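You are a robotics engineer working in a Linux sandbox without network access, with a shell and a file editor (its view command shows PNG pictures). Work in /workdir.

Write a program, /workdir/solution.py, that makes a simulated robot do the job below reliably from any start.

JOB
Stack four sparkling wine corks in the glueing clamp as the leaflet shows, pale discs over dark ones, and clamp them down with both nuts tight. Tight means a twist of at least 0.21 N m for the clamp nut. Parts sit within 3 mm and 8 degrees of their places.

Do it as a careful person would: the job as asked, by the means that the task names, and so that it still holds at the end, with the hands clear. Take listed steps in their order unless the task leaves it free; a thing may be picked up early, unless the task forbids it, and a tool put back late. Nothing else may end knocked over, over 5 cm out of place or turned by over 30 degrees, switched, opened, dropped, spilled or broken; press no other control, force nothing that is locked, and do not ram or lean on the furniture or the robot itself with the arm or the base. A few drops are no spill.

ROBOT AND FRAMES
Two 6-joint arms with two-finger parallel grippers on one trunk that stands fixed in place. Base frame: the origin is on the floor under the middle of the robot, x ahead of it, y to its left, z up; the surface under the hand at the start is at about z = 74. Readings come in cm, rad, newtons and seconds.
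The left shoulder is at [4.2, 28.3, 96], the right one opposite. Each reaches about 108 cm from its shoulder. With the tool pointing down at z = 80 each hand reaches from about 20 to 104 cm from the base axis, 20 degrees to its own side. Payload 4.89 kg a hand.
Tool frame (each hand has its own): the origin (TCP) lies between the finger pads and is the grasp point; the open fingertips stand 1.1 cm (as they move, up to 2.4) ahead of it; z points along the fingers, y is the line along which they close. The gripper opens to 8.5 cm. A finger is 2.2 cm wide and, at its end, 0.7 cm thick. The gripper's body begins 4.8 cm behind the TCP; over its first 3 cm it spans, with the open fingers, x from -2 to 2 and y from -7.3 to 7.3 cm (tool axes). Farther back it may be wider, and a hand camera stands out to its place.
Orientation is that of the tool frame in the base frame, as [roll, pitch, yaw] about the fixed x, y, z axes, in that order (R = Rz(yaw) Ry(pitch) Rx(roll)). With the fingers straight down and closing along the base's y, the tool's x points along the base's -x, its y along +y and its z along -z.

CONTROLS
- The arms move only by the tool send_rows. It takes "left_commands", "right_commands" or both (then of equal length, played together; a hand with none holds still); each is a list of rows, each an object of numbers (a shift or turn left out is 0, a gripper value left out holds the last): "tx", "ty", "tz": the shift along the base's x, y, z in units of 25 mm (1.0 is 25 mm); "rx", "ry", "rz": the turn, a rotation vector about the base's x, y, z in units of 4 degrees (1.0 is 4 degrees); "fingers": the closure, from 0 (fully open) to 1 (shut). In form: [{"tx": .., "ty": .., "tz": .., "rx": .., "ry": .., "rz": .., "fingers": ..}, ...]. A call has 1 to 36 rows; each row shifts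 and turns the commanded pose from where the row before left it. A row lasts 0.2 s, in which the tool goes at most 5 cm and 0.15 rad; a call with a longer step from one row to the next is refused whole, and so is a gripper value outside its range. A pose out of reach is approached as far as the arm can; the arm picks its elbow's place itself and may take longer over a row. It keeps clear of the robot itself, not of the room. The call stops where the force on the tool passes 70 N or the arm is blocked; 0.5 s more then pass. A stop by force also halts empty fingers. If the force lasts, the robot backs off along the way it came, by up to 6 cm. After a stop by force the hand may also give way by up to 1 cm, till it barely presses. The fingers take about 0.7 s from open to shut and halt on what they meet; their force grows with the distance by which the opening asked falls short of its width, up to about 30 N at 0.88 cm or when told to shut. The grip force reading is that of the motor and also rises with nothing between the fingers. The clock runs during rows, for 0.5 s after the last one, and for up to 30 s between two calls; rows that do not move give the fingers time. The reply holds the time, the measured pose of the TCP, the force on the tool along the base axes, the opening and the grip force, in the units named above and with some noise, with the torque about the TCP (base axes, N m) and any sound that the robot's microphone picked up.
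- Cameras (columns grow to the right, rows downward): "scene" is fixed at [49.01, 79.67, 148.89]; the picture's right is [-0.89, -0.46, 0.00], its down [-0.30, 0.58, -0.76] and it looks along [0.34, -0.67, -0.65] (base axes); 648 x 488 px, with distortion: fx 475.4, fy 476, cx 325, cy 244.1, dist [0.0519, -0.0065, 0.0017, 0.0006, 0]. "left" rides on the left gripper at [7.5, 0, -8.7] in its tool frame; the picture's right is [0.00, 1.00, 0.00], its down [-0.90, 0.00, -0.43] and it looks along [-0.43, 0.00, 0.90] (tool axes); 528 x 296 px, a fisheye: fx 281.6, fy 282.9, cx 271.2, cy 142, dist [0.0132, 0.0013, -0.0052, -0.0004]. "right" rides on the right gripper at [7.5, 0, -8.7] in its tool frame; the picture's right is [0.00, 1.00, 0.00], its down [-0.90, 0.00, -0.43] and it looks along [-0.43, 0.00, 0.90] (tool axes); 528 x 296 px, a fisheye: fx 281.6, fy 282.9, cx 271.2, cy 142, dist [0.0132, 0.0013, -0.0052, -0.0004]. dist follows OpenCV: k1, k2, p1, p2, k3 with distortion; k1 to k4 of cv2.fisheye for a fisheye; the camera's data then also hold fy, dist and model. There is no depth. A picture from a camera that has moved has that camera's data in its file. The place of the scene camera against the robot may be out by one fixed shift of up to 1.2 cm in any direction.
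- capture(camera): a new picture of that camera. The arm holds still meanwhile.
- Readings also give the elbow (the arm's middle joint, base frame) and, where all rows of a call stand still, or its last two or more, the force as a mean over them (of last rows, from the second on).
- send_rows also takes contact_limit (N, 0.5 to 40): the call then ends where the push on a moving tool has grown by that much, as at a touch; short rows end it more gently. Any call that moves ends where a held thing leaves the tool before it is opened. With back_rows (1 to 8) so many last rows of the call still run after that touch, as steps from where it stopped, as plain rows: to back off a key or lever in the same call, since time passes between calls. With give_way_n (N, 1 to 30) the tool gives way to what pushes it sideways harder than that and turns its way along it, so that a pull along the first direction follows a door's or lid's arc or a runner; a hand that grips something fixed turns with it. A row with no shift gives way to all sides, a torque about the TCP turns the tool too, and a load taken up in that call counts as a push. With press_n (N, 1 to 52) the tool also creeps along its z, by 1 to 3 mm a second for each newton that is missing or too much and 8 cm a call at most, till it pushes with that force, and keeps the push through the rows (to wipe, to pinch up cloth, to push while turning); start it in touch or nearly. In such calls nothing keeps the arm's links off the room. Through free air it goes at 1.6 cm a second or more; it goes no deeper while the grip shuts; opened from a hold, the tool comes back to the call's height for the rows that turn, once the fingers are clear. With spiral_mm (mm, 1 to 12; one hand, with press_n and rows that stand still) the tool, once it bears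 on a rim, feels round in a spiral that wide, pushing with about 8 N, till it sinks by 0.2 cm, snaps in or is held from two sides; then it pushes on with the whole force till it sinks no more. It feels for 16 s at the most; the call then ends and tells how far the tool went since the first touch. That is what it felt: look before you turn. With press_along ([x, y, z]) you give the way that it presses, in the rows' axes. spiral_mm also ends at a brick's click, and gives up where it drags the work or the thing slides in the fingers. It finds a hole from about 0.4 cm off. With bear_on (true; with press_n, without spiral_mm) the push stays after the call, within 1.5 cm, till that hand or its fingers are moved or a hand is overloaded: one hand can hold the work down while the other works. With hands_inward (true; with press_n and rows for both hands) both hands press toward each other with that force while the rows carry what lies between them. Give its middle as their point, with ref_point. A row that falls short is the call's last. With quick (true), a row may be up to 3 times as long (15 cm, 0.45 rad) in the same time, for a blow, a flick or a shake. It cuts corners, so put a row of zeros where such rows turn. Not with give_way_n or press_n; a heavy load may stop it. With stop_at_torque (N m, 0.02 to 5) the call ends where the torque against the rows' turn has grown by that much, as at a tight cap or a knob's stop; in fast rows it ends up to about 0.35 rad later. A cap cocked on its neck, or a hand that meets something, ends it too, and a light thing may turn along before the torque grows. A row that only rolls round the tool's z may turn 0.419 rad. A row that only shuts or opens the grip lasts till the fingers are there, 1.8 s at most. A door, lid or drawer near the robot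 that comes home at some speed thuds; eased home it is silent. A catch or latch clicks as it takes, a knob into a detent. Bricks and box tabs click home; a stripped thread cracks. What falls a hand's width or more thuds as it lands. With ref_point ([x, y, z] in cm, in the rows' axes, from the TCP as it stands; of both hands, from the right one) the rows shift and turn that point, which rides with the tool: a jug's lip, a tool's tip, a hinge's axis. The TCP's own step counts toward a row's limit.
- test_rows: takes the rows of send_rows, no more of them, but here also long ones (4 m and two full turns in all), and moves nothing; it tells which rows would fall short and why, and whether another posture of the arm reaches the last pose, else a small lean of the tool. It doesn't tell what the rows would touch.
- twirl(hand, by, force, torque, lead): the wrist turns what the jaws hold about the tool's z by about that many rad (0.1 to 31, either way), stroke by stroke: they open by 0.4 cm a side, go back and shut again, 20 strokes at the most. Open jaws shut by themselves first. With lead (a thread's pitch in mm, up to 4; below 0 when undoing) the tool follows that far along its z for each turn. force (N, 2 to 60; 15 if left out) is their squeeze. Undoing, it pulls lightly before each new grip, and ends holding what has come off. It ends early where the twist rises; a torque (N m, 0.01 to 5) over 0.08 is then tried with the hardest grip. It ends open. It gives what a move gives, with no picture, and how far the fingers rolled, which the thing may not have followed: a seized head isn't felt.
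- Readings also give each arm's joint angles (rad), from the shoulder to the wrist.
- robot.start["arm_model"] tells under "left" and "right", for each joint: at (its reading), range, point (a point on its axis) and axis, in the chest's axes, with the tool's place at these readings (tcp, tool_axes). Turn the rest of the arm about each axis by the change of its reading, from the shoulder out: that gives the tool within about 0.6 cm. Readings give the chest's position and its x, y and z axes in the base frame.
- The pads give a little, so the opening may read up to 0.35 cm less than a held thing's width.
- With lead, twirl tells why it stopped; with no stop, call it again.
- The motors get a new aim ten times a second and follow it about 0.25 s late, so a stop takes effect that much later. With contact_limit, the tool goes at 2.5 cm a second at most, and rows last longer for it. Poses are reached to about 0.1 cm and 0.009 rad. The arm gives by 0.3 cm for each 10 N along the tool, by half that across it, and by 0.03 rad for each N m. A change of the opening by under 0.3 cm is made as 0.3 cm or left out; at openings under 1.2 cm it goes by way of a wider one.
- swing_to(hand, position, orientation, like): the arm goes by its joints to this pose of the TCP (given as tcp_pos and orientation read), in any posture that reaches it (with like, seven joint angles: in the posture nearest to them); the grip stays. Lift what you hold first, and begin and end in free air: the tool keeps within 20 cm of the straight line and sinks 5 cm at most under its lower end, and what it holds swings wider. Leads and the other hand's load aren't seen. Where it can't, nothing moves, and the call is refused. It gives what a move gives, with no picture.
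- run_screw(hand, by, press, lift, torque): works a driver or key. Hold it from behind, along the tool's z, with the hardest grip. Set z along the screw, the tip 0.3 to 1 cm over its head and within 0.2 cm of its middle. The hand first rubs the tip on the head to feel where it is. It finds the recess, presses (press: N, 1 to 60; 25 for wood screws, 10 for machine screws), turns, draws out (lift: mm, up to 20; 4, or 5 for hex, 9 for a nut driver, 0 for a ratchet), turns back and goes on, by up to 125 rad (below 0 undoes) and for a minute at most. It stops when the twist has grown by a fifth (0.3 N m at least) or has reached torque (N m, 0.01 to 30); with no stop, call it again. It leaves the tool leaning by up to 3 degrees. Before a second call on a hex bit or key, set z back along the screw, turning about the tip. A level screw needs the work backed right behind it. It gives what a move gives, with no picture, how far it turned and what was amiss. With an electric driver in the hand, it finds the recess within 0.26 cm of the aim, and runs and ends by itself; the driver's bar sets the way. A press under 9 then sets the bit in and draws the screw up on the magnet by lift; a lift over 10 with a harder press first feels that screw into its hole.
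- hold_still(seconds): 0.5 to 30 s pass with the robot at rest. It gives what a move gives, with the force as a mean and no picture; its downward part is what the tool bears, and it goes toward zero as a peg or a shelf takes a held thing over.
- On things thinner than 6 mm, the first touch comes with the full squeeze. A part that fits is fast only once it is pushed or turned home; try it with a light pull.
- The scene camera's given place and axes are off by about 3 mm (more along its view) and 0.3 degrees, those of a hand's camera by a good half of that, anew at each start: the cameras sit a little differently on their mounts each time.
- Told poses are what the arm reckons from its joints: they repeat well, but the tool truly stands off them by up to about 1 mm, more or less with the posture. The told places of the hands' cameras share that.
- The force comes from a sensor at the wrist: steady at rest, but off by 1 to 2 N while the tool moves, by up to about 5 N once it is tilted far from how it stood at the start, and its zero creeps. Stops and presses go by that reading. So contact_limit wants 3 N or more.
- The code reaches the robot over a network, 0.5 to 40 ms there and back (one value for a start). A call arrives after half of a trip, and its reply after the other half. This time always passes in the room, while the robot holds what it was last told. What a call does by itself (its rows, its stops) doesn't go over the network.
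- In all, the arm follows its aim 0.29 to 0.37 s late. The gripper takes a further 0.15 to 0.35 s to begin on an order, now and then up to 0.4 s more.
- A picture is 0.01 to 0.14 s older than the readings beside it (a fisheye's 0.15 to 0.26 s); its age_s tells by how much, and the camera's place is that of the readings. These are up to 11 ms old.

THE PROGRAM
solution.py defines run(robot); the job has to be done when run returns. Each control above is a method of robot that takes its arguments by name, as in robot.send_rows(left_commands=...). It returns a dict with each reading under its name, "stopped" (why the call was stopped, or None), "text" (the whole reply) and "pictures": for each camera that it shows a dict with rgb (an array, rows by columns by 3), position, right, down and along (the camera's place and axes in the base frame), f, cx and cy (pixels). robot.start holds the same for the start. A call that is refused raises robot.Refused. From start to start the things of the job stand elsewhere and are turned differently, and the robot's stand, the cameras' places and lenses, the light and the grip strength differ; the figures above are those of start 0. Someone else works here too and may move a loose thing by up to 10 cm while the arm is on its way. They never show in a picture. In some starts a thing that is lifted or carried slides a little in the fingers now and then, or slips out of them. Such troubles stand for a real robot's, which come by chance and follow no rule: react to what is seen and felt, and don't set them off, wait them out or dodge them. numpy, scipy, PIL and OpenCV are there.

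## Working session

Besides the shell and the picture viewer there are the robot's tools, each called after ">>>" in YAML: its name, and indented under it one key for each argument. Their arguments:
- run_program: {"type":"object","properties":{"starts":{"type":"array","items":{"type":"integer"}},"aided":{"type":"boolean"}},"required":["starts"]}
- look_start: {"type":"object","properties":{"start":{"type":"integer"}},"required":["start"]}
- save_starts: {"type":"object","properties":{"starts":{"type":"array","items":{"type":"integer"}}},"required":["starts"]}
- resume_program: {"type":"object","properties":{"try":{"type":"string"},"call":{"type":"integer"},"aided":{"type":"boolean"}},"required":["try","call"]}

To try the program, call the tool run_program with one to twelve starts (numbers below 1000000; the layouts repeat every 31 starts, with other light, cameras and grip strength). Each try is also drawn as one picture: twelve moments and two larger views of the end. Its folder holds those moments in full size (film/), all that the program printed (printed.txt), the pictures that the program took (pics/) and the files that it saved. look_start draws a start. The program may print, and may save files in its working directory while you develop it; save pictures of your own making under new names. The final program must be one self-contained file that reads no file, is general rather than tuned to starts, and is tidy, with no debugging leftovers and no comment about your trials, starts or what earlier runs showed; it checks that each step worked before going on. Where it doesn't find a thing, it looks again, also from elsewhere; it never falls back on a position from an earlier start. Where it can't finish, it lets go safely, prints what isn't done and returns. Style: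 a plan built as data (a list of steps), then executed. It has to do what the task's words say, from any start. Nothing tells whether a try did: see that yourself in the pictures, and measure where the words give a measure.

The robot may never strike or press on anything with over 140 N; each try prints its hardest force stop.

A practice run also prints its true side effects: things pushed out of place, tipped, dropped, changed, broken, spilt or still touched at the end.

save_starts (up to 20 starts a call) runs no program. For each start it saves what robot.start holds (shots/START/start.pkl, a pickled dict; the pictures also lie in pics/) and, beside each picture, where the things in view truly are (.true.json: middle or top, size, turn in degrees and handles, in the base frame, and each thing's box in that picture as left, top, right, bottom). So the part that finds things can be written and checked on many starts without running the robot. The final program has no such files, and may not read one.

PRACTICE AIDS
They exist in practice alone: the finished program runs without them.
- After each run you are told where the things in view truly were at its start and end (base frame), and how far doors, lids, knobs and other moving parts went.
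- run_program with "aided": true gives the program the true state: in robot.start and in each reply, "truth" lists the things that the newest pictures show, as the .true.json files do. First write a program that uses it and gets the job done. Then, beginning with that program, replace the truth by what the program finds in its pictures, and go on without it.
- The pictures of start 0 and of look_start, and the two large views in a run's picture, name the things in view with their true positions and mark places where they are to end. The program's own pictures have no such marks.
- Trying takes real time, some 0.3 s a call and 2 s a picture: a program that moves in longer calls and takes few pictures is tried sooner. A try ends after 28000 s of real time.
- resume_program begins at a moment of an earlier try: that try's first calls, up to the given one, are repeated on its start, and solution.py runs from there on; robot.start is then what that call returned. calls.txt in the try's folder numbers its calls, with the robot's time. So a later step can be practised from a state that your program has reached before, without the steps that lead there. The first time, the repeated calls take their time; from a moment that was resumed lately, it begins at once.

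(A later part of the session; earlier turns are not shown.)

```bash
cd /workdir && cat src/i_job.py
```

```text
# ---------------------------------------------------------------- the job

PARK = {"left": Pose(np.array([42.0, 46.0, 102.0])), "right": Pose(np.array([38.0, -27.0, 102.0]))}

# Rounds of places (x, y, yaw, lean) from which the hands look over the table.
SURVEY_HEIGHT = TABLE + 23.0
SURVEYS = ({"left": [(70, 46, 0, 0), (85, 37, 0, 10), (83, 15, 0, 10), (70, 6, 0, 0)],
            "right": [(80, -8, 0, 10), (84, -27, 0, 10), (70, -22, 0, 0)]},
           {"left": [(76, 54, 15, 0), (88, 48, -20, 5), (76, 26, -10, 0), (86, 4, 15, 5)],
            "right": [(66, -8, 10, 0), (86, -18, 20, 5), (76, -31, -15, 0)]})

# The fingertips reach past a disc and may land on the stack, so that the disc falls the last bit.
DISC_DROP = 0.55
PITCH = 0.125

# The twist that is asked of a nut, in N m, by how often it has not been reached. Weak fingers slip at less.
TIGHT_TORQUES = (0.3, 0.3, 0.3, 0.3, 0.27, 0.25, 0.25, *[0.23] * 6)


class Job:
    """The actions of which the plan is made. Each raises Trouble where it finds that it has not worked."""

    def __init__(self, robot):
        readings = dict(robot.start)
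        self.hands = [Hand(robot, side, readings) for side in PARK]
        self.bench = Bench()
        self.setbacks = 0

    def planner(self, margin=MARGINS[0]):
        return Planner(self.bench, self.hands, self.setbacks, margin)

    def planned(self, method, *arguments):
        """What this method of the planner finds, with less room to spare if it must be."""
        with contextlib.suppress(Trouble):
            return method(self.planner(), *arguments)
        return method(self.planner(MARGINS[1]), *arguments)

    def go(self, hand, pose, opening=None):
        """Takes the hand to this pose, with the other one out of its way."""
        relief = Relief(self.bench)
        for other in self.hands:
            if other is not hand and np.linalg.norm(other.pose.p - PARK[other.side].p) > 1.0:
                other.travel(PARK[other.side], relief)
        hand.travel(pose, relief, opening)

    def park(self):
        for hand in self.hands:
            hand.travel(PARK[hand.side], Relief(self.bench))

    # Looking

    def survey(self):
        """Looks over the table, and closer and again from elsewhere if something is missing."""
        views = []
        for stations in SURVEYS:
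            for hand in self.hands:
                hand.base = None
                for x, y, yaw, lean in stations[hand.side]:
                    self.go(hand, Pose(np.array([x, y, SURVEY_HEIGHT]), yaw, lean), FULL_OPENING)
                    views.append(hand.look())
            self.bench.survey(views)
            lacking = [kind for kind in self.bench.missing() if kind in SLAB_SIZE]
            if self.bench.missing() and not lacking:
                self.hunt(views)
            note("survey", self.bench.missing())
            if not self.bench.missing():
                return
        if lacking:
            raise Trouble(f"the {lacking[0]} is not to be seen")

    def inspect(self, suspect):
        """Looks from several sides at what may be a missing part; tells what it is and how sure that is."""
        hand, poses = self.planner().close_looks(suspect)
        views = []
        for pose in poses:
            self.go(hand, pose, FULL_OPENING)
            views.append(hand.look(self.bench.mounted()))
        found = self.bench.identify(views, suspect.xy) if views else (suspect, 0.0)
        note("inspect", suspect.kind, suspect.xy, "->", found[0].kind, found[0].p, found[0].tilt, found[0].yaw, found[1])
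        return found

    def hunt(self, views):
        """Takes the suspects for the missing parts that they look like from close by, the surest first."""
        found = []
        for suspect in self.bench.suspects(views):
            seen = any(distance(suspect.xy, part.xy) < 1.0 for part, _ in found)
            if len(found) < 8 and not seen and suspect.kind in self.bench.missing() and self.bench.is_free(suspect.xy):
                found.append(self.inspect(suspect))
                if found[-1][1] > 0.56:
                    self.bench.admit(found[-1][0])
        for part, sureness in sorted(found, key=lambda pair: -pair[1]):
            if sureness > (0.36 if part.kind in SHINY else 0.48):
                self.bench.admit(part)

    def calibrate(self, number):
        """Learns how the camera sits on its mount, by looking at the same parts from all round."""
        hand = self.hands[number]
        poses, parts = self.planner().calibration(hand)
        views = []
        for pose in poses:
            self.go(hand, pose, 2 * RADIUS + GRIP_PLAY)
            views.append(hand.look())
        parts = [search(views, part, 1.0)[0] for part in parts]
        _, share, error = adjust(views, parts, (8, 4, 2, 2), 3.0, np.zeros(6))
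        note("calibrated", hand.side, share, error)
        if share < 0.5:
            raise Trouble(f"the {hand.side} camera's pictures do not agree")
        hand.mount_error = error

    def slab_seen(self, hand, slab, reaches, leeway):
        """The slab as the hand sees it from where it is now."""
        seen, share = fit([hand.look(self.bench.mounted())], slab, reaches, leeway)
        note("slab", slab.kind, 1 + (leeway < 1), share, seen.xy, seen.yaw, seen.xy - slab.xy)
        if share < 0.3:
            raise Trouble(f"the {slab.kind} is not where it was")
        return seen

    def sight(self, hand, kind):
        """Looks at the whole slab from its side."""
        self.go(hand, self.planner().slab_look(hand, self.bench.slabs[kind]), FULL_OPENING)
        self.bench.add(self.slab_seen(hand, self.bench.slabs[kind], (10, 5, 3, 2), 3.0))
        return self.bench.slabs[kind]

    def sight_base(self, hand):
        hand.base = hand.base or self.sight(hand, "base")

    def slab_below(self, hand, slab, along):
        """The slab, shifted so that this place along it is where the hand sees it from close above."""
        seen = self.slab_seen(hand, slab, (6, 3, 2), 0.15)
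        return replace(slab, xy=slab.xy + seen.point(along) - slab.point(along))

    @staticmethod
    def part_below(hand, part):
        """The part as the hand sees it from close above."""
        views = [hand.look()]
        seen, sureness = search(views, part, 1.25)
        seen, share = fit(views, seen, (3, 2))
        note("part", part.kind, sureness, tint_match(views, seen), share, seen.xy - part.xy)
        if sureness < 0.42 or share < 0.3 or not tint_match(views, seen):
            raise Trouble(f"the {part.kind} is not where it was")
        return seen

    # Carrying

    def take(self, transfer):
        hand, site, thing = transfer.hand, transfer.source, transfer.source.thing
        bar = thing.kind == "bar" and self.sight(hand, "bar")
        self.go(hand, transfer.pick.shifted(z=site.rise), grip_width(thing) + GRIP_PLAY)
        self.bench.remove(thing)
        self.bench.doubted.append(thing)
        seen = self.slab_below(hand, bar, 0.0) if bar else thing if thing.tilt else self.part_below(hand, thing)
        site = replace(site, thing=seen)
        pick = site.pose(transfer.pick.yaw, transfer.pick.lean)
        if hand.feel(pick, seen.top - seen.foot + 1.0) > 0.35:
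            raise Trouble(f"the fingers met something on their way down to the {thing.kind}")
        hand.hold(seen, pick)
        self.bench.doubted.pop()
        hand.origin = site, pick
        hand.move(pick.shifted(z=site.rise))

    def set_down(self, hand, site, pose):
        """Leaves what the hand holds at a free site."""
        self.go(hand, pose.shifted(z=site.rise))
        hand.feel(pose, 2.0)
        hand.release()
        hand.rise(site.rise)

    def shift(self, transfer):
        """Takes a thing to a free site; one that had fallen over is looked at anew."""
        self.take(transfer)
        self.set_down(transfer.hand, transfer.target, transfer.place)
        thing = transfer.target.thing
        if thing.tilt:
            thing, sureness = self.inspect(thing)
            if sureness < 0.33:
                raise Trouble(f"the {thing.kind} has rolled away")
        self.bench.add(thing)

    def fetch(self, kind, places):
        """Takes up a thing for the first of these places in the clamp, by way of free sites if need be."""
        for _ in range(6):
            things = self.bench.loose(kind)
            upright, fallen = ([thing for thing in things if bool(thing.tilt) == tipped] for tipped in (False, True))
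            if not things:
                raise Trouble(f"no loose {kind} is to be seen")
            if fallen and (not upright or self.setbacks > 2):
                self.shift(self.planned(Planner.righting, fallen[self.setbacks % len(fallen)]))
                continue
            targets = [clamp_site(self.bench.base, kind, along) for along in places]
            transfer = self.planned(Planner.next_transfer, upright, targets)
            if transfer.target is targets[0]:
                self.sight_base(transfer.hand)
                if kind == "bar":
                    # In the hand it hides the base, so the close look has to come first.
                    transfer.hand.base = self.hover(transfer, 0.0)
                self.take(transfer)
                return transfer
            self.shift(transfer)
        raise Trouble(f"the {kind} cannot be brought to the clamp")

    def hover(self, transfer, along):
        """Takes the hand over its place in the clamp; gives the base as it is seen from there."""
        hand = transfer.hand
        self.go(hand, transfer.place.shifted(z=transfer.target.rise), None if hand.held else FULL_OPENING)
        return hand.base if isinstance(hand.held, Slab) else self.slab_below(hand, hand.base, along)

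    def insert(self, transfer, along):
        """Lowers what the hand holds onto its seat, and lets go of it there."""
        hand, kind = transfer.hand, transfer.target.thing.kind
        site = clamp_site(self.hover(transfer, along), kind, along)
        pose = site.pose(transfer.place.yaw, transfer.place.lean)
        pose = pose.shifted(-hand.offset * heading(pose.yaw))
        short = hand.feel(pose, site.rise - 0.9)
        note("short", short)
        if "disc" in kind:
            pose = pose.shifted(z=DISC_DROP)
        if hand.pose.p[2] - pose.p[2] > 0.3:
            short = hand.work_in(pose)
            note("spiral", short, np.array(self.bench.base.local(hand.pose.p[:2])) - self.bench.base.local(pose.p[:2]))
            if short > 0.85:
                raise Trouble(f"the {kind} does not go in")
        if abs(hand.width - GRIP[kind][0]) > 0.45:
            raise Trouble(f"the {kind} has turned in the fingers")
        hand.release()
        hand.rise(site.rise)

    def gauge(self, along, height):
        """Shuts a hand part way across the clamp, just above this height; tells which, and whether it met a part."""
        hand, pose = self.planner().gauge(along, height + 0.25)
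        rise = STUD_TOP + MOUTH_GAP - height
        self.sight_base(hand)
        self.go(hand, pose.shifted(z=rise), GAUGE_OPENING)
        pose = gauge_pinch(self.slab_below(hand, hand.base, along), along, height + 0.25, pose.yaw, pose.lean)
        if hand.feel(pose, rise - 0.5) > 0.3:
            raise Trouble("something lies on the clamp")
        hand.grip(2 * RADIUS - 0.5)
        note("gauge", along, height, hand.width)
        return hand, hand.width > 2 * RADIUS - 0.3

    def clear_off(self, kind, along, height):
        """Takes away what has fallen onto this place of the clamp, above this height."""
        hand, met = self.gauge(along, height)
        if not met:
            hand.back_out()
            return
        base, pose = self.bench.base, hand.pose
        thing = (replace(base, kind=kind) if kind == "bar" else Part("body", at_height(base.point(along), TABLE), 90))
        hand.origin = self.planner().landing(hand, thing, round(pose.lean), pose.yaw)
        if hand.origin:
            hand.grip(0.0)
            hand.carry(replace(thing, foot=height) if kind == "bar" else replace(thing, p=at_height(thing.xy, height)))
        raise Trouble("a part has fallen onto the clamp")

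    def sits(self, kind, along):
        """Whether a thing of this kind has come to sit in its place after all."""
        seat = seated(self.bench.base, kind, along)
        self.clear_off(kind, along, seat.foot + (seat.size[2] if kind == "bar" else RIMS[kind][0][1]) + 0.1)
        hand, met = self.gauge(along, seat.foot + (kind == "body"))
        hand.back_out()
        return met

    def press_stack(self, along):
        """Presses on the pad, and so feels whether all under it is there and lies flat; takes off one that jams."""
        hand, pose = self.planner().probe(along)
        self.sight_base(hand)
        self.go(hand, pose.shifted(z=STUD_TOP + MOUTH_GAP - SEAT["bar"]), 0.0)
        boss = self.slab_below(hand, hand.base, along).point(along)
        excess = hand.touch(poke(boss, SEAT["bar"], pose.yaw, pose.lean), 1.0, 10.0)
        hand.lift(STUD_TOP + MOUTH_GAP)
        note("stack", hand.side, pose.lean, excess)
        if excess > 0.3:
            self.clear_off("pad", along, SEAT["pad"])
        if abs(excess) > 0.3:
            raise Trouble("the stack is not of the right height")

    def install(self, kind, along):
        """Puts a thing of this kind into its cage or onto its studs."""
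        if not (self.setbacks and self.sits(kind, along)):
            for place in self.bench.comb_places() if self.setbacks % 3 == 2 else ():
                self.clear_off(kind, *place)
            self.insert(self.fetch(kind, [place for place in PLACES[kind] if place <= along]), along)
        if kind == "pad":
            self.press_stack(along)
        self.bench.installed(kind, along)

    # The clamp

    def bring_within_reach(self):
        """Slides the base by its studs till each can be reached from straight above."""
        for hand in self.hands:
            hand.base = None
        if self.planner().nut_slack(self.bench.base) >= 0.0:
            return
        way, blocking, holds = self.planner().base_move()
        note("base move", way[-1].xy - way[0].xy, way[-1].yaw - way[0].yaw, blocking, [(h.along, h.pose.lean) for h in holds])
        for thing in blocking:
            self.shift(self.planned(Planner.relay, table_site(thing), thing.xy, lambda site: 0.0, way))
        hands = [hold.hand for hold in holds]
        for hand in hands:
            self.sight_base(hand)
        self.park()
        for hold in holds:
            hand, along, pose = hold.hand, hold.along, hold.pose
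            hand.travel(pose.shifted(z=STUD_RISE), Relief(self.bench), STUD_WIDTH + GRIP_PLAY)
            base = self.slab_below(hand, hand.base, along)
            if hand.feel(stud_pinch(base, along, pose.yaw, pose.lean), STUD_RISE - 0.5) > 0.5:
                raise Trouble("the fingers met something on their way down the stud")
        for hand in hands:
            hand.grip(0.0)
        slide(hands, self.bench.base, way[-1])
        self.bench.slabs["base"] = way[-1]
        for hand in hands:
            hand.release()
        for hand in hands:
            hand.rise(STUD_RISE)
        self.survey()
        if self.planner().nut_slack(self.bench.base) < 0.0:
            raise Trouble("the clamp is still too far off")

    def over_nut(self, along, opening):
        hand, pose = self.planner().nut_pose(self.bench.base, along)
        self.sight_base(hand)
        self.go(hand, pose.shifted(z=NUT_RISE), opening)
        return hand, nut_pinch(self.slab_below(hand, hand.base, along), along, pose.yaw)

    def turn_nut(self, along, angle, torque):
        """Turns the nut on by at most this angle in rad; tells whether the twist rose to this torque."""
        hand, pose = self.over_nut(along, 2 * RADIUS + GRIP_PLAY)
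        if hand.feel(pose.shifted(z=PITCH * angle / math.tau), NUT_RISE - 0.5) > 0.35:
            raise Trouble("the fingers do not get round the nut")
        stopped = hand.call("twirl", hand=hand.side, by=angle, lead=10 * PITCH, torque=torque)
        hand.rise(NUT_RISE)
        return bool(stopped) and "torque asked for" in stopped

    def gap_under_nut(self, along):
        """Feels how far the nut stands above the bar."""
        hand, pose = self.over_nut(along, 0.0)
        nut = 0.7 + hand.touch(poke(pose.p[:2], SEAT["nut"] + HEIGHT["nut"] + 0.7, pose.yaw), 1.0)
        inward = self.bench.base.point(along - math.copysign(3.5, along))
        hand.move(hand.pose.shifted(inward - pose.p[:2]))
        bar = hand.touch(poke(inward, SEAT["nut"], pose.yaw), 0.8)
        hand.rise(1.5)
        note("gap", along, nut, bar, nut - bar)
        if abs(bar) > 0.55:
            raise Trouble("the bar does not lie on the pads")
        return nut - bar

    def run_nut_down(self, along):
        """Stops just short of the bar, which one nut alone would lever off the far stacks."""
        for _ in range(7):
            gap = self.gap_under_nut(along)
            if gap < 0.08:
                return
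            self.turn_nut(along, min(math.tau * (gap - 0.03) / PITCH, 14.5), TIGHT_TORQUES[0])
        raise Trouble("the nut does not run down its thread")

    def tighten(self):
        """Turns the nuts by turns, till each has twice held against the twist."""
        outcomes = {along: [] for along in STUDS}
        while any(held.count(True) < 2 for held in outcomes.values()):
            for along, held in outcomes.items():
                if held.count(False) == len(TIGHT_TORQUES):
                    raise Trouble("a nut does not come tight")
                if held.count(True) < 3:
                    held.append(self.turn_nut(along, 2.5, TIGHT_TORQUES[held.count(False)]))

    # After trouble

    def let_go(self):
        """Puts back what a hand holds, and lifts the open hands clear of the clamp."""
        for hand in self.hands:
            if not hand.held and hand.pose.p[2] < STUD_TOP + 4.0:
                hand.release(min(hand.width + GRIP_PLAY, GAUGE_OPENING))
            hand.lift(STUD_TOP + 4.0)
            if hand.held:
                self.set_down(hand, *hand.origin)

    def recover(self):
        self.let_go()
        self.survey()


# ---------------------------------------------------------------- the plan

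@dataclass
class Step:
    words: str
    action: object
    arguments: tuple = ()


STUD_ORDER = tuple(enumerate(PLACES["nut"], 1))
PLAN = [
    Step("find the clamp and the parts", Job.survey),
    *(Step(f"calibrate the {side} camera", Job.calibrate, (number,)) for number, side in enumerate(PARK)),
    Step("bring the clamp within reach", Job.bring_within_reach),
    *(Step(f"put a {kind} into cage {number}", Job.install, (kind, along))
      for kind in ("body", "dark disc", "pale disc", "pad") for number, along in enumerate(PLACES[kind], 1)),
    Step("keep the clamp within reach", Job.bring_within_reach),
    Step("lay the bar on the pads", Job.install, ("bar", 0.0)),
    *(Step(f"set a nut on stud {number}", Job.install, ("nut", along)) for number, along in STUD_ORDER),
    *(Step(f"run nut {number} down", Job.run_nut_down, (along,)) for number, along in STUD_ORDER),
    Step("tighten both nuts", Job.tighten),
    Step("take the hands clear", Job.park),
]
ATTEMPTS = 8


def perform(job, step, troubles):
    """Does the step, looking again and trying anew after trouble; tells whether it worked."""
    for attempt in range(ATTEMPTS):
        try:
            job.setbacks = attempt
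            if attempt:
                job.recover()
            step.action(job, *step.arguments)
            return True
        except troubles as trouble:
            print(f"{step.words}: {trouble}")
    return False


def run(robot):
    job, troubles = Job(robot), (Trouble, robot.Refused)
    for number, step in enumerate(PLAN):
        if not perform(job, step, troubles):
            with contextlib.suppress(*troubles):
                job.let_go()
                job.park()
            print("Not done: " + "; ".join(step.words for step in PLAN[number:]))
            return
    print("Done: four corks are stacked and both nuts are tight.")
```

```bash
cd /workdir && ls runs | tail -14; cat dev/fault.py dev/wrap.py dev/spy.py dev/mkresume.py dev/data.py
```

```text
027_start57
028_start55
029_start33
029_start37
029_start39
029_start49
029_start51
029_start54
029_start55
029_start57
029_start58
029_start59
029_start60
029_start61

# dev only: lets a carried part fall now and then, to exercise the recovery
def _faults(job,robot):
    rng=np.random.default_rng(int(robot.start['left_tcp_pos'][0]*100))
    todo={k:int(rng.integers(0,4 if k!='nut' else 2)) for k in rng.choice(['body','dark disc','pale disc','pad','pad','body','nut'],3,replace=False)}
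    seen={}; take=Job.take; SPY.log('NOTE faults',todo)
    def take_(s,t):
        take(s,t); k=t.source.thing.kind; h=t.hand; seen[k]=seen.get(k,-1)+1
        if todo.get(k)!=seen[k]: return
        p=h.pose; rel=Relief(s.bench); sh=np.concatenate([h.shape(),h.shape(6.0)])
        if rng.random()<.25:
            g=t.place.shifted(rng.normal(0,.5,2)+s.bench.base.point(rng.choice([0,0,2.8,-5.6]))-s.bench.base.xy,t.target.rise); s.go(h,g); rows=[dict(STILL) for _ in range(5)]
        else:
            for n in range(200):
                d=unit(s.bench.base.xy-p.p[:2])*rng.uniform(0,12)+rng.normal(0,2,2)
                g=replace(p.shifted(d,rng.uniform(0,1)),lean=float(np.clip(p.lean+rng.choice([-1,1])*rng.uniform(0 if 'disc' in k or n>100 else 40,70),-56,45)))
                if 68<g.p[0] and (n>100 or 'disc' in k or abs(g.lean-p.lean)>38) and all(h.arm.room(q,rel,sh)>.5 for q in p.way_to(g,2.0)): break
            rows=h.rows(p.way_to(g,2.0))+[dict(STILL) for _ in range(5)]
        rows[-5]['fingers']=.3; h.held,h.load=None,[]; h.send(rows); note('DROP',k,h.pose.p)
        raise Trouble('the part slipped out of the fingers')
    Job.take=take_
_run0=_run
def _run(robot): _faults(None,robot); _run0(robot)


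_run=run; STATES={}
def note(*a): SPY.log('NOTE',*[round(float(x),2) if isinstance(x,(float,np.floating)) else x for x in a])
def _hook(robot):
    global SPY
    SPY=Spy(robot); init=Job.__init__; perf=perform
    def __init__(s,r): init(s,r); SPY.hands={h.side:h for h in s.hands}; SPY.job=s
    Job.__init__=__init__
    def perform_(job,step,troubles):
        SPY.log('STEP',step.words,'call',SPY.n)
        b=job.bench; thing=lambda t:dict(vars(t))
        STATES[SPY.n]=dict(step=step.words,slabs=[thing(t) for t in b.slabs.values()],parts=[thing(t) for t in b.parts],stacks=copy.deepcopy(b.stacks),bar_on=b.bar_on,nuts_on=list(b.nuts_on),rim=b.rim,fixed=b.fixed,err=[h.mount_error for h in job.hands])
        return perf(job,step,troubles)
    globals()['perform']=perform_
    ti=Trouble.__init__
    def tinit(s,*a): Exception.__init__(s,*a); SPY.log('TROUBLE',*a)
    Trouble.__init__=tinit
    return SPY
def run(robot):
    spy=_hook(robot)
    try: _run(spy)
    finally: spy.save(); _pickle.dump(STATES,open('states.pkl','wb')); print('calls',spy.n,'clock',spy.last['clock'],'shots',len(spy.shots))

import pickle as _pickle, sys as _sys, time as _time
np.set_printoptions(precision=2,suppress=True,linewidth=200)
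class Spy:
    """dev only: logs every call and keeps the pictures."""
    def __init__(s,robot):
        s.r=robot; s.start=robot.start; s.Refused=robot.Refused; s.last=robot.start; s.shots=[]; s.n=0
        s.f=open('log.txt','w'); s.truth=robot.start.get('truth'); s.hands={}
    def log(s,*a): print(*a,file=s.f,flush=True)
    def save(s): _pickle.dump(s.shots,open('shots.pkl','wb'))
    def who(s):
        f=_sys._getframe(2); names=[]
        while f and len(names)<4:
            n=f.f_code.co_name
            if n not in('call','send','<listcomp>','<genexpr>','<lambda>','run','_run','execute','<module>'): names.append(n)
            if n in('run','_run'): break
            f=f.f_back
        return '<'.join(names)
    def __getattr__(s,name):
        def call(**k):
            s.n+=1; who=s.who()
            try: r=getattr(s.r,name)(**k)
            except s.Refused as e: s.log(f'  #{s.n} {name} REFUSED {e}'); raise
            if r.get('truth'): s.truth=r['truth']
            if name=='capture':
                c=k['camera']; p=dict(r['pictures'][c]); p.update(name=who,cam=c,truth=r.get('truth'),n=s.n)
                if c!='scene':
                    p.update(tcp=np.array(s.last[c+'_tcp_pos']),R=Rotation.from_euler('xyz',s.last[c+'_orientation']).as_matrix(),w=s.last[c+'_grip_width'])
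                    if c in s.hands: p.update(load=list(s.hands[c].load),err=np.array(s.hands[c].mount_error))
                s.shots.append(p); s.log(f'  #{s.n} shot {len(s.shots)-1} {c} {who}')
            else:
                s.last=r
                for h in('left','right'):
                    if h+'_commands' in k or k.get('hand')==h:
                        R=Rotation.from_euler('xyz',r[h+'_orientation']).as_matrix(); yaw=wrap(bearing(R[:,1])-90)
                        lean=bearing([-R[2,2],R[:2,2]@heading(yaw)])
                        x=' '.join(f'{a}={b}' for a,b in k.items() if 'commands' not in a and a!='hand')
                        s.log(f"  #{s.n} t{r['clock']} {h[0]} {who} {len(k.get(h+'_commands',[]))}r {x} {r[h+'_tcp_pos']} y{yaw:.1f} l{lean:.1f} F{r[h+'_contact_force']} g{r[h+'_gripper_force']} w{r[h+'_grip_width']}"+(f" STOP {r['stopped'][:60]}" if r['stopped'] else '')+(f" rolled {r.get('fingers rolled')}" if name=='twirl' else ''))
            return r
        return call
"""mkresume.py RUN CALL 'python body using job' -> tmp/resume.py (append after spy, wrap)"""
import sys,pickle,zlib,base64
run,call=sys.argv[1],int(sys.argv[2])
St=pickle.load(open(f'/workdir/runs/{run}/states.pkl','rb')); s=St[max(k for k in St if k<=call)]
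for t in s['slabs']+s['parts']:
    for k in ('axis','middle'): t.pop(k,None)
blob=base64.b64encode(zlib.compress(pickle.dumps(s))).decode()
body='\n'.join('    '+l for l in sys.argv[3].split('\n'))
open('/workdir/tmp/resume.py','w').write(f'''
import zlib as _z, base64 as _b
def _run(robot):
    s=_pickle.loads(_z.decompress(_b.b64decode("{blob}")))
    job=Job(robot); b=job.bench; troubles=(Trouble,robot.Refused)
    b.slabs={{t['kind']:Slab(**t) for t in s['slabs']}}; b.parts=[Part(**t) for t in s['parts']]
    for k in('stacks','bar_on','nuts_on','rim','fixed'): setattr(b,k,s[k])
    for h,e in zip(job.hands,s['err']): h.mount_error=e
    rest=PLAN[[p.words for p in PLAN].index(s['step']):]
    def truth(*names): print([(t['name'][:5],t['centre'],t['tilt']) for t in SPY.truth if any(n in t['name'] for n in names)])
{body}
''')
print(s['step'])
import sys; sys.path.insert(0,'/workdir/dev'); sys.path.insert(0,'/workdir')
from solution import *
from mont import mont
import pickle,glob,json,time
np.set_printoptions(precision=2,suppress=True,linewidth=180)
KIND={'cork body':'body','dark cork disc':'dark disc','pale cork disc':'pale disc','press pad':'pad','clamp nut':'nut'}
def spose(s):
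    if 'R' in s:
        R=s['R']; yaw=bearing(R[:,1])-90
        return Pose(s['tcp'],yaw,math.degrees(math.atan2(R[:2,2]@heading(yaw),-R[2,2])))
    yaw=bearing(s['along']); return Pose(s['position']+np.r_[7.5*heading(yaw),-8.75],yaw)
def hv(s,err=np.zeros(6)):
    pose=spose(s)
    o=[box_points([b],1.5) for b in hand_boxes(min(s.get('w',8.5),8.5)) if b[2][1]>-8]+list(s.get('load',[]))
    return View(s,[pose.p+q@pose.axes.T for q in o],err)
def tparts(truth): return [Part(KIND[t['name']],np.array([*t['centre'][:2],t['foot_top_z'][0]])) for t in truth if t['name'] in KIND and t['tilt']<3]
def shots(run): return pickle.load(open(f'/workdir/runs/{run}/shots.pkl','rb'))
def draw(v,things,scale=2):
    im=cv2.resize(np.clip(v.rgb,0,255).astype('u1')[...,::-1],None,fx=scale,fy=scale,interpolation=cv2.INTER_CUBIC)
    for t in things:
        for q in v.project(t.edges(v.origin)[0]):
            if abs(q).max()<3000: cv2.circle(im,tuple(int(a) for a in (q+.5)*scale),1,(0,0,255),-1)
    return im
def state(run,call):
    St=pickle.load(open(f'/workdir/runs/{run}/states.pkl','rb')); s=St[max(k for k in St if k<=call)]
    b=Bench(); b.slabs={t['kind']:Slab(**t) for t in s['slabs']}; b.parts=[Part(t['kind'],t['p'],t.get('tilt',0.),t.get('yaw',0.)) for t in s['parts']]
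    for k in('stacks','bar_on','nuts_on','rim','fixed'): setattr(b,k,s[k])
    return b
def hvb(s,b):
    pose=spose(s)
    o=[box_points([x],1.5) for x in hand_boxes(min(s.get('w',8.5),8.5)) if x[2][1]>-8]+list(s.get('load',[]))
    return View(s,[pose.p+q@pose.axes.T for q in o]+[t.body() for t in b.mounted()],s['err'])
def masked(v,things,scale=2):
    im=draw(v,things,scale); m=cv2.resize(v.clear,None,fx=scale,fy=scale)<.5; im[m]=im[m]//2+np.array([0,0,60],'u1'); return im
```

```bash
cd /workdir && for s in 57 37; do echo == $s; cat runs/029_start$s/printed.txt | head -30; grep -n -E "gauge|TROUBLE|fault|FAULT|STEP|left the tool" runs/029_start$s/log.txt | cut -c1-220 | head -70; done
```

```text
== 57
put a body into cage 3: the part slipped out of the fingers
put a body into cage 4: no loose body is to be seen
put a body into cage 4: no loose body is to be seen
put a body into cage 4: a part has fallen onto the clamp
put a body into cage 4: the part slipped out of the fingers
put a body into cage 4: no loose body is to be seen
put a body into cage 4: a part has fallen onto the clamp
put a body into cage 4: the part slipped out of the fingers
put a body into cage 4: no loose body is to be seen
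Not done: put a body into cage 4; put a dark disc into cage 1; put a dark disc into cage 2; put a dark disc into cage 3; put a dark disc into cage 4; put a pale disc into cage 1; put a pale disc into cage 2; put a pale disc into cage 3; put a pale disc into cage 4; put a pad into cage 1; put a pad into cage 2; put a pad into cage 3; put a pad into cage 4; keep the clamp within reach; lay the bar on the pads; set a nut on stud 1; set a nut on stud 2; run nut 1 down; run nut 2 down; tighten both nuts; take the hands clear
calls 566 clock 1072.7 shots 177
1:NOTE faults {np.str_('pad'): 1, np.str_('nut'): 0, np.str_('body'): 2}
2:STEP find the clamp and the parts call 0
20:STEP calibrate the left camera call 16
31:STEP calibrate the right camera call 25
42:STEP bring the clamp within reach call 34
43:STEP put a body into cage 1 call 34
61:STEP put a body into cage 2 call 47
75:STEP put a body into cage 3 call 57
84:TROUBLE the part slipped out of the fingers
139:  #113 t237.9 l move<travel<go<gauge 14r  [84.46, 9.3, 88.87] y90.7 l-0.3 F[-0.4, 0.1, 0.9] g0.0 w5.52
140:  #114 shot 42 left look<slab_seen<slab_below<gauge
142:  #115 t242.3 l feel<gauge<clear_off<sits 19r contact_limit=6.0 [84.54, 9.48, 81.73] y90.7 l0.2 F[-0.7, 0.4, 1.1] g0.1 w5.52
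143:  #116 t243.5 l grip<gauge<clear_off<sits 1r  [84.54, 9.48, 81.73] y90.7 l0.2 F[-0.7, 0.3, 1.0] g0.0 w2.51
144:NOTE gauge -2.8 79.1 2.51
148:  #120 t248.1 l move<travel<go<gauge 3r  [84.57, 9.41, 88.91] y91.2 l-0.3 F[-0.3, 0.0, 0.1] g0.1 w5.52
149:  #121 shot 43 left look<slab_seen<slab_below<gauge
151:  #122 t253.8 l feel<gauge<sits<install 25r contact_limit=6.0 [84.53, 9.5, 78.89] y90.6 l0.2 F[-0.3, -0.5, 0.6] g0.0 w5.52
152:  #123 t255.0 l grip<gauge<sits<install 1r  [84.53, 9.5, 78.93] y90.7 l0.1 F[0.0, -0.5, 0.7] g0.1 w2.51
153:NOTE gauge -2.8 76.4 2.51
170:STEP put a body into cage 4 call 136
171:TROUBLE no loose body is to be seen
226:  #186 t381.8 l move<travel<go<gauge 14r  [84.67, 3.66, 88.97] y90.8 l0.3 F[-1.0, 0.2, 0.8] g0.1 w5.52
227:  #187 shot 67 left look<slab_seen<slab_below<gauge
229:  #188 t386.4 l feel<gauge<clear_off<sits 20r contact_limit=6.0 [84.46, 3.71, 81.72] y90.8 l-0.2 F[-0.9, -0.3, 0.8] g0.1 w5.52
230:  #189 t387.6 l grip<gauge<clear_off<sits 1r  [84.46, 3.71, 81.72] y90.8 l-0.2 F[-0.5, -0.3, 0.7] g0.0 w2.51
231:NOTE gauge -8.4 79.1 2.51
235:  #193 t392.5 l move<travel<go<gauge 3r  [84.8, 3.77, 89.02] y90.8 l-0.2 F[-0.7, -1.0, 0.0] g0.0 w5.52
236:  #194 shot 68 left look<slab_seen<slab_below<gauge
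238:  #195 t398.3 l feel<gauge<sits<install 26r contact_limit=6.0 [84.5, 3.64, 78.77] y90.8 l-0.2 F[-0.2, 0.2, 0.1] g0.0 w5.52
239:  #196 t399.7 l grip<gauge<sits<install 1r  [84.51, 3.63, 78.88] y90.8 l-0.2 F[-0.3, 0.2, 0.4] g0.1 w2.51
240:NOTE gauge -8.4 76.4 2.51
244:TROUBLE no loose body is to be seen
299:  #249 t505.7 l move<travel<go<gauge 15r  [84.7, 3.66, 89.08] y91.0 l-0.2 F[-0.9, 0.0, 0.3] g0.0 w5.52
300:  #250 shot 90 left look<slab_seen<slab_below<gauge
302:  #251 t510.3 l feel<gauge<clear_off<sits 20r contact_limit=6.0 [84.51, 3.77, 81.59] y90.9 l-0.2 F[-0.6, 0.0, 1.1] g0.1 w5.52
303:  #252 t511.7 l grip<gauge<clear_off<sits 1r  [84.49, 3.77, 81.59] y90.9 l-0.3 F[-0.3, -0.6, 0.5] g0.0 w2.51
304:NOTE gauge -8.4 79.1 2.51
308:  #256 t516.5 l move<travel<go<gauge 3r  [84.78, 3.71, 88.97] y90.9 l0.2 F[-0.3, -0.3, 0.9] g0.1 w5.52
309:  #257 shot 91 left look<slab_seen<slab_below<gauge
311:  #258 t522.4 l feel<gauge<sits<install 26r contact_limit=6.0 [84.53, 3.68, 78.83] y90.9 l0.2 F[-0.3, -0.3, 0.8] g0.1 w5.52
312:  #259 t523.8 l grip<gauge<sits<install 1r  [84.53, 3.68, 78.83] y90.9 l0.2 F[-0.6, -0.5, 0.6] g0.1 w2.51
313:NOTE gauge -8.4 76.4 2.51
317:  #263 t528.8 l move<travel<go<gauge 3r  [84.77, 3.76, 88.95] y90.9 l0.2 F[-0.9, 0.2, 1.1] g0.0 w5.52
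318:  #264 shot 92 left look<slab_seen<slab_below<gauge
320:  #265 t532.5 l feel<gauge<clear_off<install 15r contact_limit=6.0 [84.58, 3.68, 83.42] y90.9 l0.2 F[-0.7, 0.3, 1.1] g0.1 w5.52
321:  #266 t533.7 l grip<gauge<clear_off<install 1r  [84.58, 3.68, 83.41] y90.9 l0.2 F[-0.6, 0.1, 1.2] g0.1 w2.51
322:NOTE gauge -8.4 80.8 2.51
326:  #270 t538.5 l move<travel<go<gauge 3r  [84.66, 6.58, 89.0] y91.0 l0.2 F[-0.5, 0.2, 1.0] g0.1 w5.52
327:  #271 shot 93 left look<slab_seen<slab_below<gauge
329:  #272 t542.1 l feel<gauge<clear_off<install 15r contact_limit=6.0 [84.53, 6.46, 83.34] y90.4 l0.2 F[-1.0, 0.3, 0.4] g0.1 w5.52
330:  #273 t543.5 l grip<gauge<clear_off<install 1r  [84.53, 6.46, 83.35] y90.4 l0.2 F[-0.6, 0.1, 1.0] g0.1 w2.51
331:NOTE gauge -5.6 80.8 2.51
335:  #277 t548.3 l move<travel<go<gauge 3r  [84.74, 9.28, 89.01] y91.0 l0.2 F[-0.8, -0.1, 0.3] g0.1 w5.52
336:  #278 shot 94 left look<slab_seen<slab_below<gauge
338:  #279 t552.0 l feel<gauge<clear_off<install 15r contact_limit=6.0 [84.41, 9.5, 83.36] y91.0 l-0.3 F[0.0, -0.2, 0.6] g0.1 w5.52
339:  #280 t553.4 l grip<gauge<clear_off<install 1r  [84.4, 9.5, 83.36] y91.0 l-0.3 F[-0.1, -0.4, 0.8] g0.1 w2.51
340:NOTE gauge -2.8 80.8 2.51
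344:  #284 t558.2 l move<travel<go<gauge 3r  [84.62, 12.23, 89.01] y91.0 l0.2 F[-0.2, -0.7, 0.8] g0.1 w5.52
345:  #285 shot 95 left look<slab_seen<slab_below<gauge
347:  #286 t561.9 l feel<gauge<clear_off<install 15r contact_limit=6.0 [84.48, 12.33, 83.44] y91.0 l-0.2 F[0.2, -0.3, 0.8] g0.0 w5.52
348:  #287 t563.1 l grip<gauge<clear_off<install 1r  [84.48, 12.33, 83.44] y91.0 l-0.2 F[0.3, -0.2, 0.7] g0.0 w2.51
349:NOTE gauge 0.0 80.8 2.51
353:  #291 t567.7 l move<travel<go<gauge 3r  [84.53, 14.87, 89.05] y90.4 l0.2 F[-0.5, -0.3, 0.6] g0.1 w5.52
354:  #292 shot 96 left look<slab_seen<slab_below<gauge
356:  #293 t571.3 l feel<gauge<clear_off<install 15r contact_limit=6.0 [84.48, 15.13, 83.32] y90.9 l0.2 F[-1.1, 0.0, 1.4] g0.0 w5.52
357:  #294 t572.7 l grip<gauge<clear_off<install 1r  [84.48, 15.13, 83.33] y91.4 l-0.3 F[-0.7, -0.2, 1.2] g0.1 w2.51
358:NOTE gauge 2.8 80.8 2.51
362:  #298 t577.6 l move<travel<go<gauge 3r  [84.49, 17.73, 88.96] y90.9 l-0.3 F[-0.4, -0.2, 0.6] g0.1 w5.52
363:  #299 shot 97 left look<slab_seen<slab_below<gauge
365:  #300 t581.0 l feel<gauge<clear_off<install 14r contact_limit=6.0 [84.47, 17.81, 83.43] y90.9 l0.2 F[-0.6, -0.3, 0.2] g0.0 w5.52
== 37
put a body into cage 1: the part slipped out of the fingers
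put a body into cage 2: the body is not where it was
put a body into cage 4: the fallen body is out of reach
put a body into cage 4: the fallen body is out of reach
put a body into cage 4: a part has fallen onto the clamp
put a body into cage 4: the part slipped out of the fingers
put a body into cage 4: the fallen body is out of reach
put a body into cage 4: the fallen body is out of reach
put a body into cage 4: the fallen body is out of reach
put a body into cage 4: the fallen body is out of reach
Not done: put a body into cage 4; put a dark disc into cage 1; put a dark disc into cage 2; put a dark disc into cage 3; put a dark disc into cage 4; put a pale disc into cage 1; put a pale disc into cage 2; put a pale disc into cage 3; put a pale disc into cage 4; put a pad into cage 1; put a pad into cage 2; put a pad into cage 3; put a pad into cage 4; keep the clamp within reach; lay the bar on the pads; set a nut on stud 1; set a nut on stud 2; run nut 1 down; run nut 2 down; tighten both nuts; take the hands clear
calls 547 clock 1019.9 shots 150
1:NOTE faults {np.str_('nut'): 0, np.str_('pad'): 3, np.str_('body'): 0}
2:STEP find the clamp and the parts call 0
20:STEP calibrate the left camera call 16
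31:STEP calibrate the right camera call 25
42:STEP bring the clamp within reach call 34
43:STEP put a body into cage 1 call 34
56:TROUBLE the part slipped out of the fingers
87:  #71 t145.1 l move<travel<go<gauge 14r  [83.6, 15.98, 88.87] y84.5 l-0.1 F[0.3, 0.2, 0.3] g0.0 w5.53
88:  #72 shot 28 left look<slab_seen<slab_below<gauge
90:  #73 t149.7 l feel<gauge<clear_off<sits 19r contact_limit=6.0 [83.63, 16.04, 81.71] y84.5 l0.1 F[0.2, 0.4, 0.3] g0.1 w5.53
91:  #74 t151.0 l grip<gauge<clear_off<sits 1r  [83.63, 16.04, 81.7] y84.5 l0.1 F[0.1, 0.2, 0.5] g0.0 w2.52
92:NOTE gauge 8.4 79.1 2.52
96:  #78 t156.2 l move<travel<go<gauge 3r  [83.63, 15.93, 88.89] y84.5 l0.1 F[0.3, 0.4, 0.1] g0.0 w5.53
97:  #79 shot 29 left look<slab_seen<slab_below<gauge
99:  #80 t161.9 l feel<gauge<sits<install 25r contact_limit=6.0 [83.7, 16.04, 78.94] y84.5 l0.1 F[0.3, 0.3, 0.2] g0.1 w5.53
100:  #81 t163.4 l grip<gauge<sits<install 1r  [83.68, 16.04, 78.95] y84.5 l-0.1 F[0.1, 0.3, 0.5] g0.1 w2.52
101:NOTE gauge 8.4 76.4 2.52
120:STEP put a body into cage 2 call 95
124:TROUBLE the body is not where it was
162:  #131 t269.2 l move<travel<go<gauge 15r  [83.22, 10.36, 89.05] y84.7 l0.4 F[0.4, 0.3, 0.1] g0.1 w5.53
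163:  #132 shot 47 left look<slab_seen<slab_below<gauge
165:  #133 t274.0 l feel<gauge<clear_off<sits 20r contact_limit=6.0 [83.09, 10.55, 81.67] y84.7 l-0.1 F[0.3, 0.8, 0.6] g0.0 w5.53
166:  #134 t275.3 l grip<gauge<clear_off<sits 1r  [83.09, 10.55, 81.67] y84.7 l-0.1 F[0.6, 0.6, 0.8] g0.1 w2.52
167:NOTE gauge 2.8 79.1 2.52
171:  #138 t280.3 l move<travel<go<gauge 3r  [83.22, 10.31, 88.91] y84.7 l-0.1 F[0.6, 0.5, 0.0] g0.1 w5.53
172:  #139 shot 48 left look<slab_seen<slab_below<gauge
174:  #140 t286.0 l feel<gauge<sits<install 25r contact_limit=6.0 [83.07, 10.5, 78.94] y84.2 l-0.1 F[0.4, 0.8, 0.6] g0.2 w5.53
175:  #141 t287.3 l grip<gauge<sits<install 1r  [83.07, 10.5, 78.94] y84.2 l-0.1 F[0.7, 0.6, 0.7] g0.1 w2.52
176:NOTE gauge 2.8 76.4 2.52
193:STEP put a body into cage 3 call 154
207:STEP put a body into cage 4 call 164
208:TROUBLE the fallen body is out of reach
209:TROUBLE the fallen body is out of reach
240:  #192 t392.3 l move<travel<go<gauge 14r  [82.05, -0.75, 89.01] y84.3 l0.2 F[0.3, 0.7, 0.2] g0.1 w5.53
241:  #193 shot 64 left look<slab_seen<slab_below<gauge
243:  #194 t397.1 l feel<gauge<clear_off<sits 20r contact_limit=6.0 [82.06, -0.75, 81.65] y84.8 l0.0 F[0.9, 0.4, 0.0] g0.2 w5.53
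244:  #195 t398.6 l grip<gauge<clear_off<sits 1r  [82.06, -0.75, 81.65] y84.8 l0.0 F[1.0, 0.0, 0.4] g0.1 w2.52
245:NOTE gauge -8.4 79.1 2.52
249:  #199 t403.5 l move<travel<go<gauge 3r  [82.18, -0.79, 89.03] y84.3 l-0.0 F[0.7, 0.2, -0.2] g0.1 w5.53
250:  #200 shot 65 left look<slab_seen<slab_below<gauge
252:  #201 t409.5 l feel<gauge<sits<install 26r contact_limit=6.0 [82.09, -0.79, 78.84] y84.7 l-0.1 F[0.9, 0.4, 0.3] g0.0 w5.53
253:  #202 t410.8 l grip<gauge<sits<install 1r  [82.09, -0.79, 78.83] y84.7 l-0.1 F[0.9, 0.4, 0.3] g0.1 w2.52
254:NOTE gauge -8.4 76.4 2.52
258:TROUBLE the fallen body is out of reach
259:TROUBLE the fallen body is out of reach
290:  #233 t471.2 l move<travel<go<gauge 15r  [82.05, -0.81, 89.01] y84.8 l0.1 F[0.8, 0.7, 0.0] g0.0 w5.53
291:  #234 shot 77 left look<slab_seen<slab_below<gauge
293:  #235 t475.9 l feel<gauge<clear_off<sits 20r contact_limit=6.0 [82.07, -0.73, 81.62] y84.8 l-0.1 F[0.9, 0.3, 0.4] g0.0 w5.53
294:  #236 t477.2 l grip<gauge<clear_off<sits 1r  [82.07, -0.73, 81.62] y84.8 l-0.1 F[1.0, 0.3, 0.5] g0.0 w2.52
295:NOTE gauge -8.4 79.1 2.52
299:  #240 t482.4 l move<travel<go<gauge 3r  [82.19, -0.82, 88.96] y84.3 l-0.1 F[0.8, 0.3, -0.3] g0.2 w5.53
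300:  #241 shot 78 left look<slab_seen<slab_below<gauge
302:  #242 t488.4 l feel<gauge<sits<install 26r contact_limit=6.0 [82.04, -0.73, 78.92] y84.8 l-0.1 F[1.0, 0.2, 0.6] g0.1 w5.53
303:  #243 t489.7 l grip<gauge<sits<install 1r  [82.03, -0.73, 78.91] y84.8 l-0.1 F[1.0, 0.3, 0.8] g0.1 w2.52
304:NOTE gauge -8.4 76.4 2.52
308:  #247 t494.9 l move<travel<go<gauge 3r  [82.1, -0.78, 88.98] y84.8 l-0.1 F[0.9, 0.2, 0.1] g0.0 w5.53
309:  #248 shot 79 left look<slab_seen<slab_below<gauge
311:  #249 t498.6 l feel<gauge<clear_off<install 15r contact_limit=6.0 [82.12, -0.73, 83.46] y84.8 l0.1 F[0.9, 0.2, 0.6] g0.1 w5.53
312:  #250 t499.9 l grip<gauge<clear_off<install 1r  [82.12, -0.73, 83.46] y84.3 l0.1 F[0.7, 0.3, 0.3] g0.0 w2.52
313:NOTE gauge -8.4 80.8 2.52
317:  #254 t505.5 l move<travel<go<gauge 3r  [82.41, 2.06, 88.87] y84.8 l0.1 F[1.0, 0.1, 0.2] g0.0 w5.53
318:  #255 shot 80 left look<slab_seen<slab_below<gauge
320:  #256 t509.0 l feel<gauge<clear_off<install 14r contact_limit=6.0 [82.31, 2.0, 83.49] y84.8 l0.3 F[0.3, 0.0, 0.8] g0.0 w5.53
321:  #257 t510.5 l grip<gauge<clear_off<install 1r  [82.32, 2.0, 83.49] y84.8 l0.3 F[0.4, 0.4, 0.9] g0.0 w2.52
322:NOTE gauge -5.6 80.8 2.52
326:  #261 t515.7 l move<travel<go<gauge 3r  [82.68, 4.82, 89.0] y84.8 l0.1 F[0.4, 0.0, 0.0] g0.0 w5.53
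327:  #262 shot 81 left look<slab_seen<slab_below<gauge
329:  #263 t519.5 l feel<gauge<clear_off<install 15r contact_limit=6.0 [82.6, 4.86, 83.4] y84.3 l0.1 F[0.7, 0.2, 1.0] g0.0 w5.53
330:  #264 t520.7 l grip<gauge<clear_off<install 1r  [82.6, 4.85, 83.4] y84.3 l0.1 F[0.5, 0.4, 0.9] g0.0 w2.52
331:NOTE gauge -2.8 80.8 2.52
```

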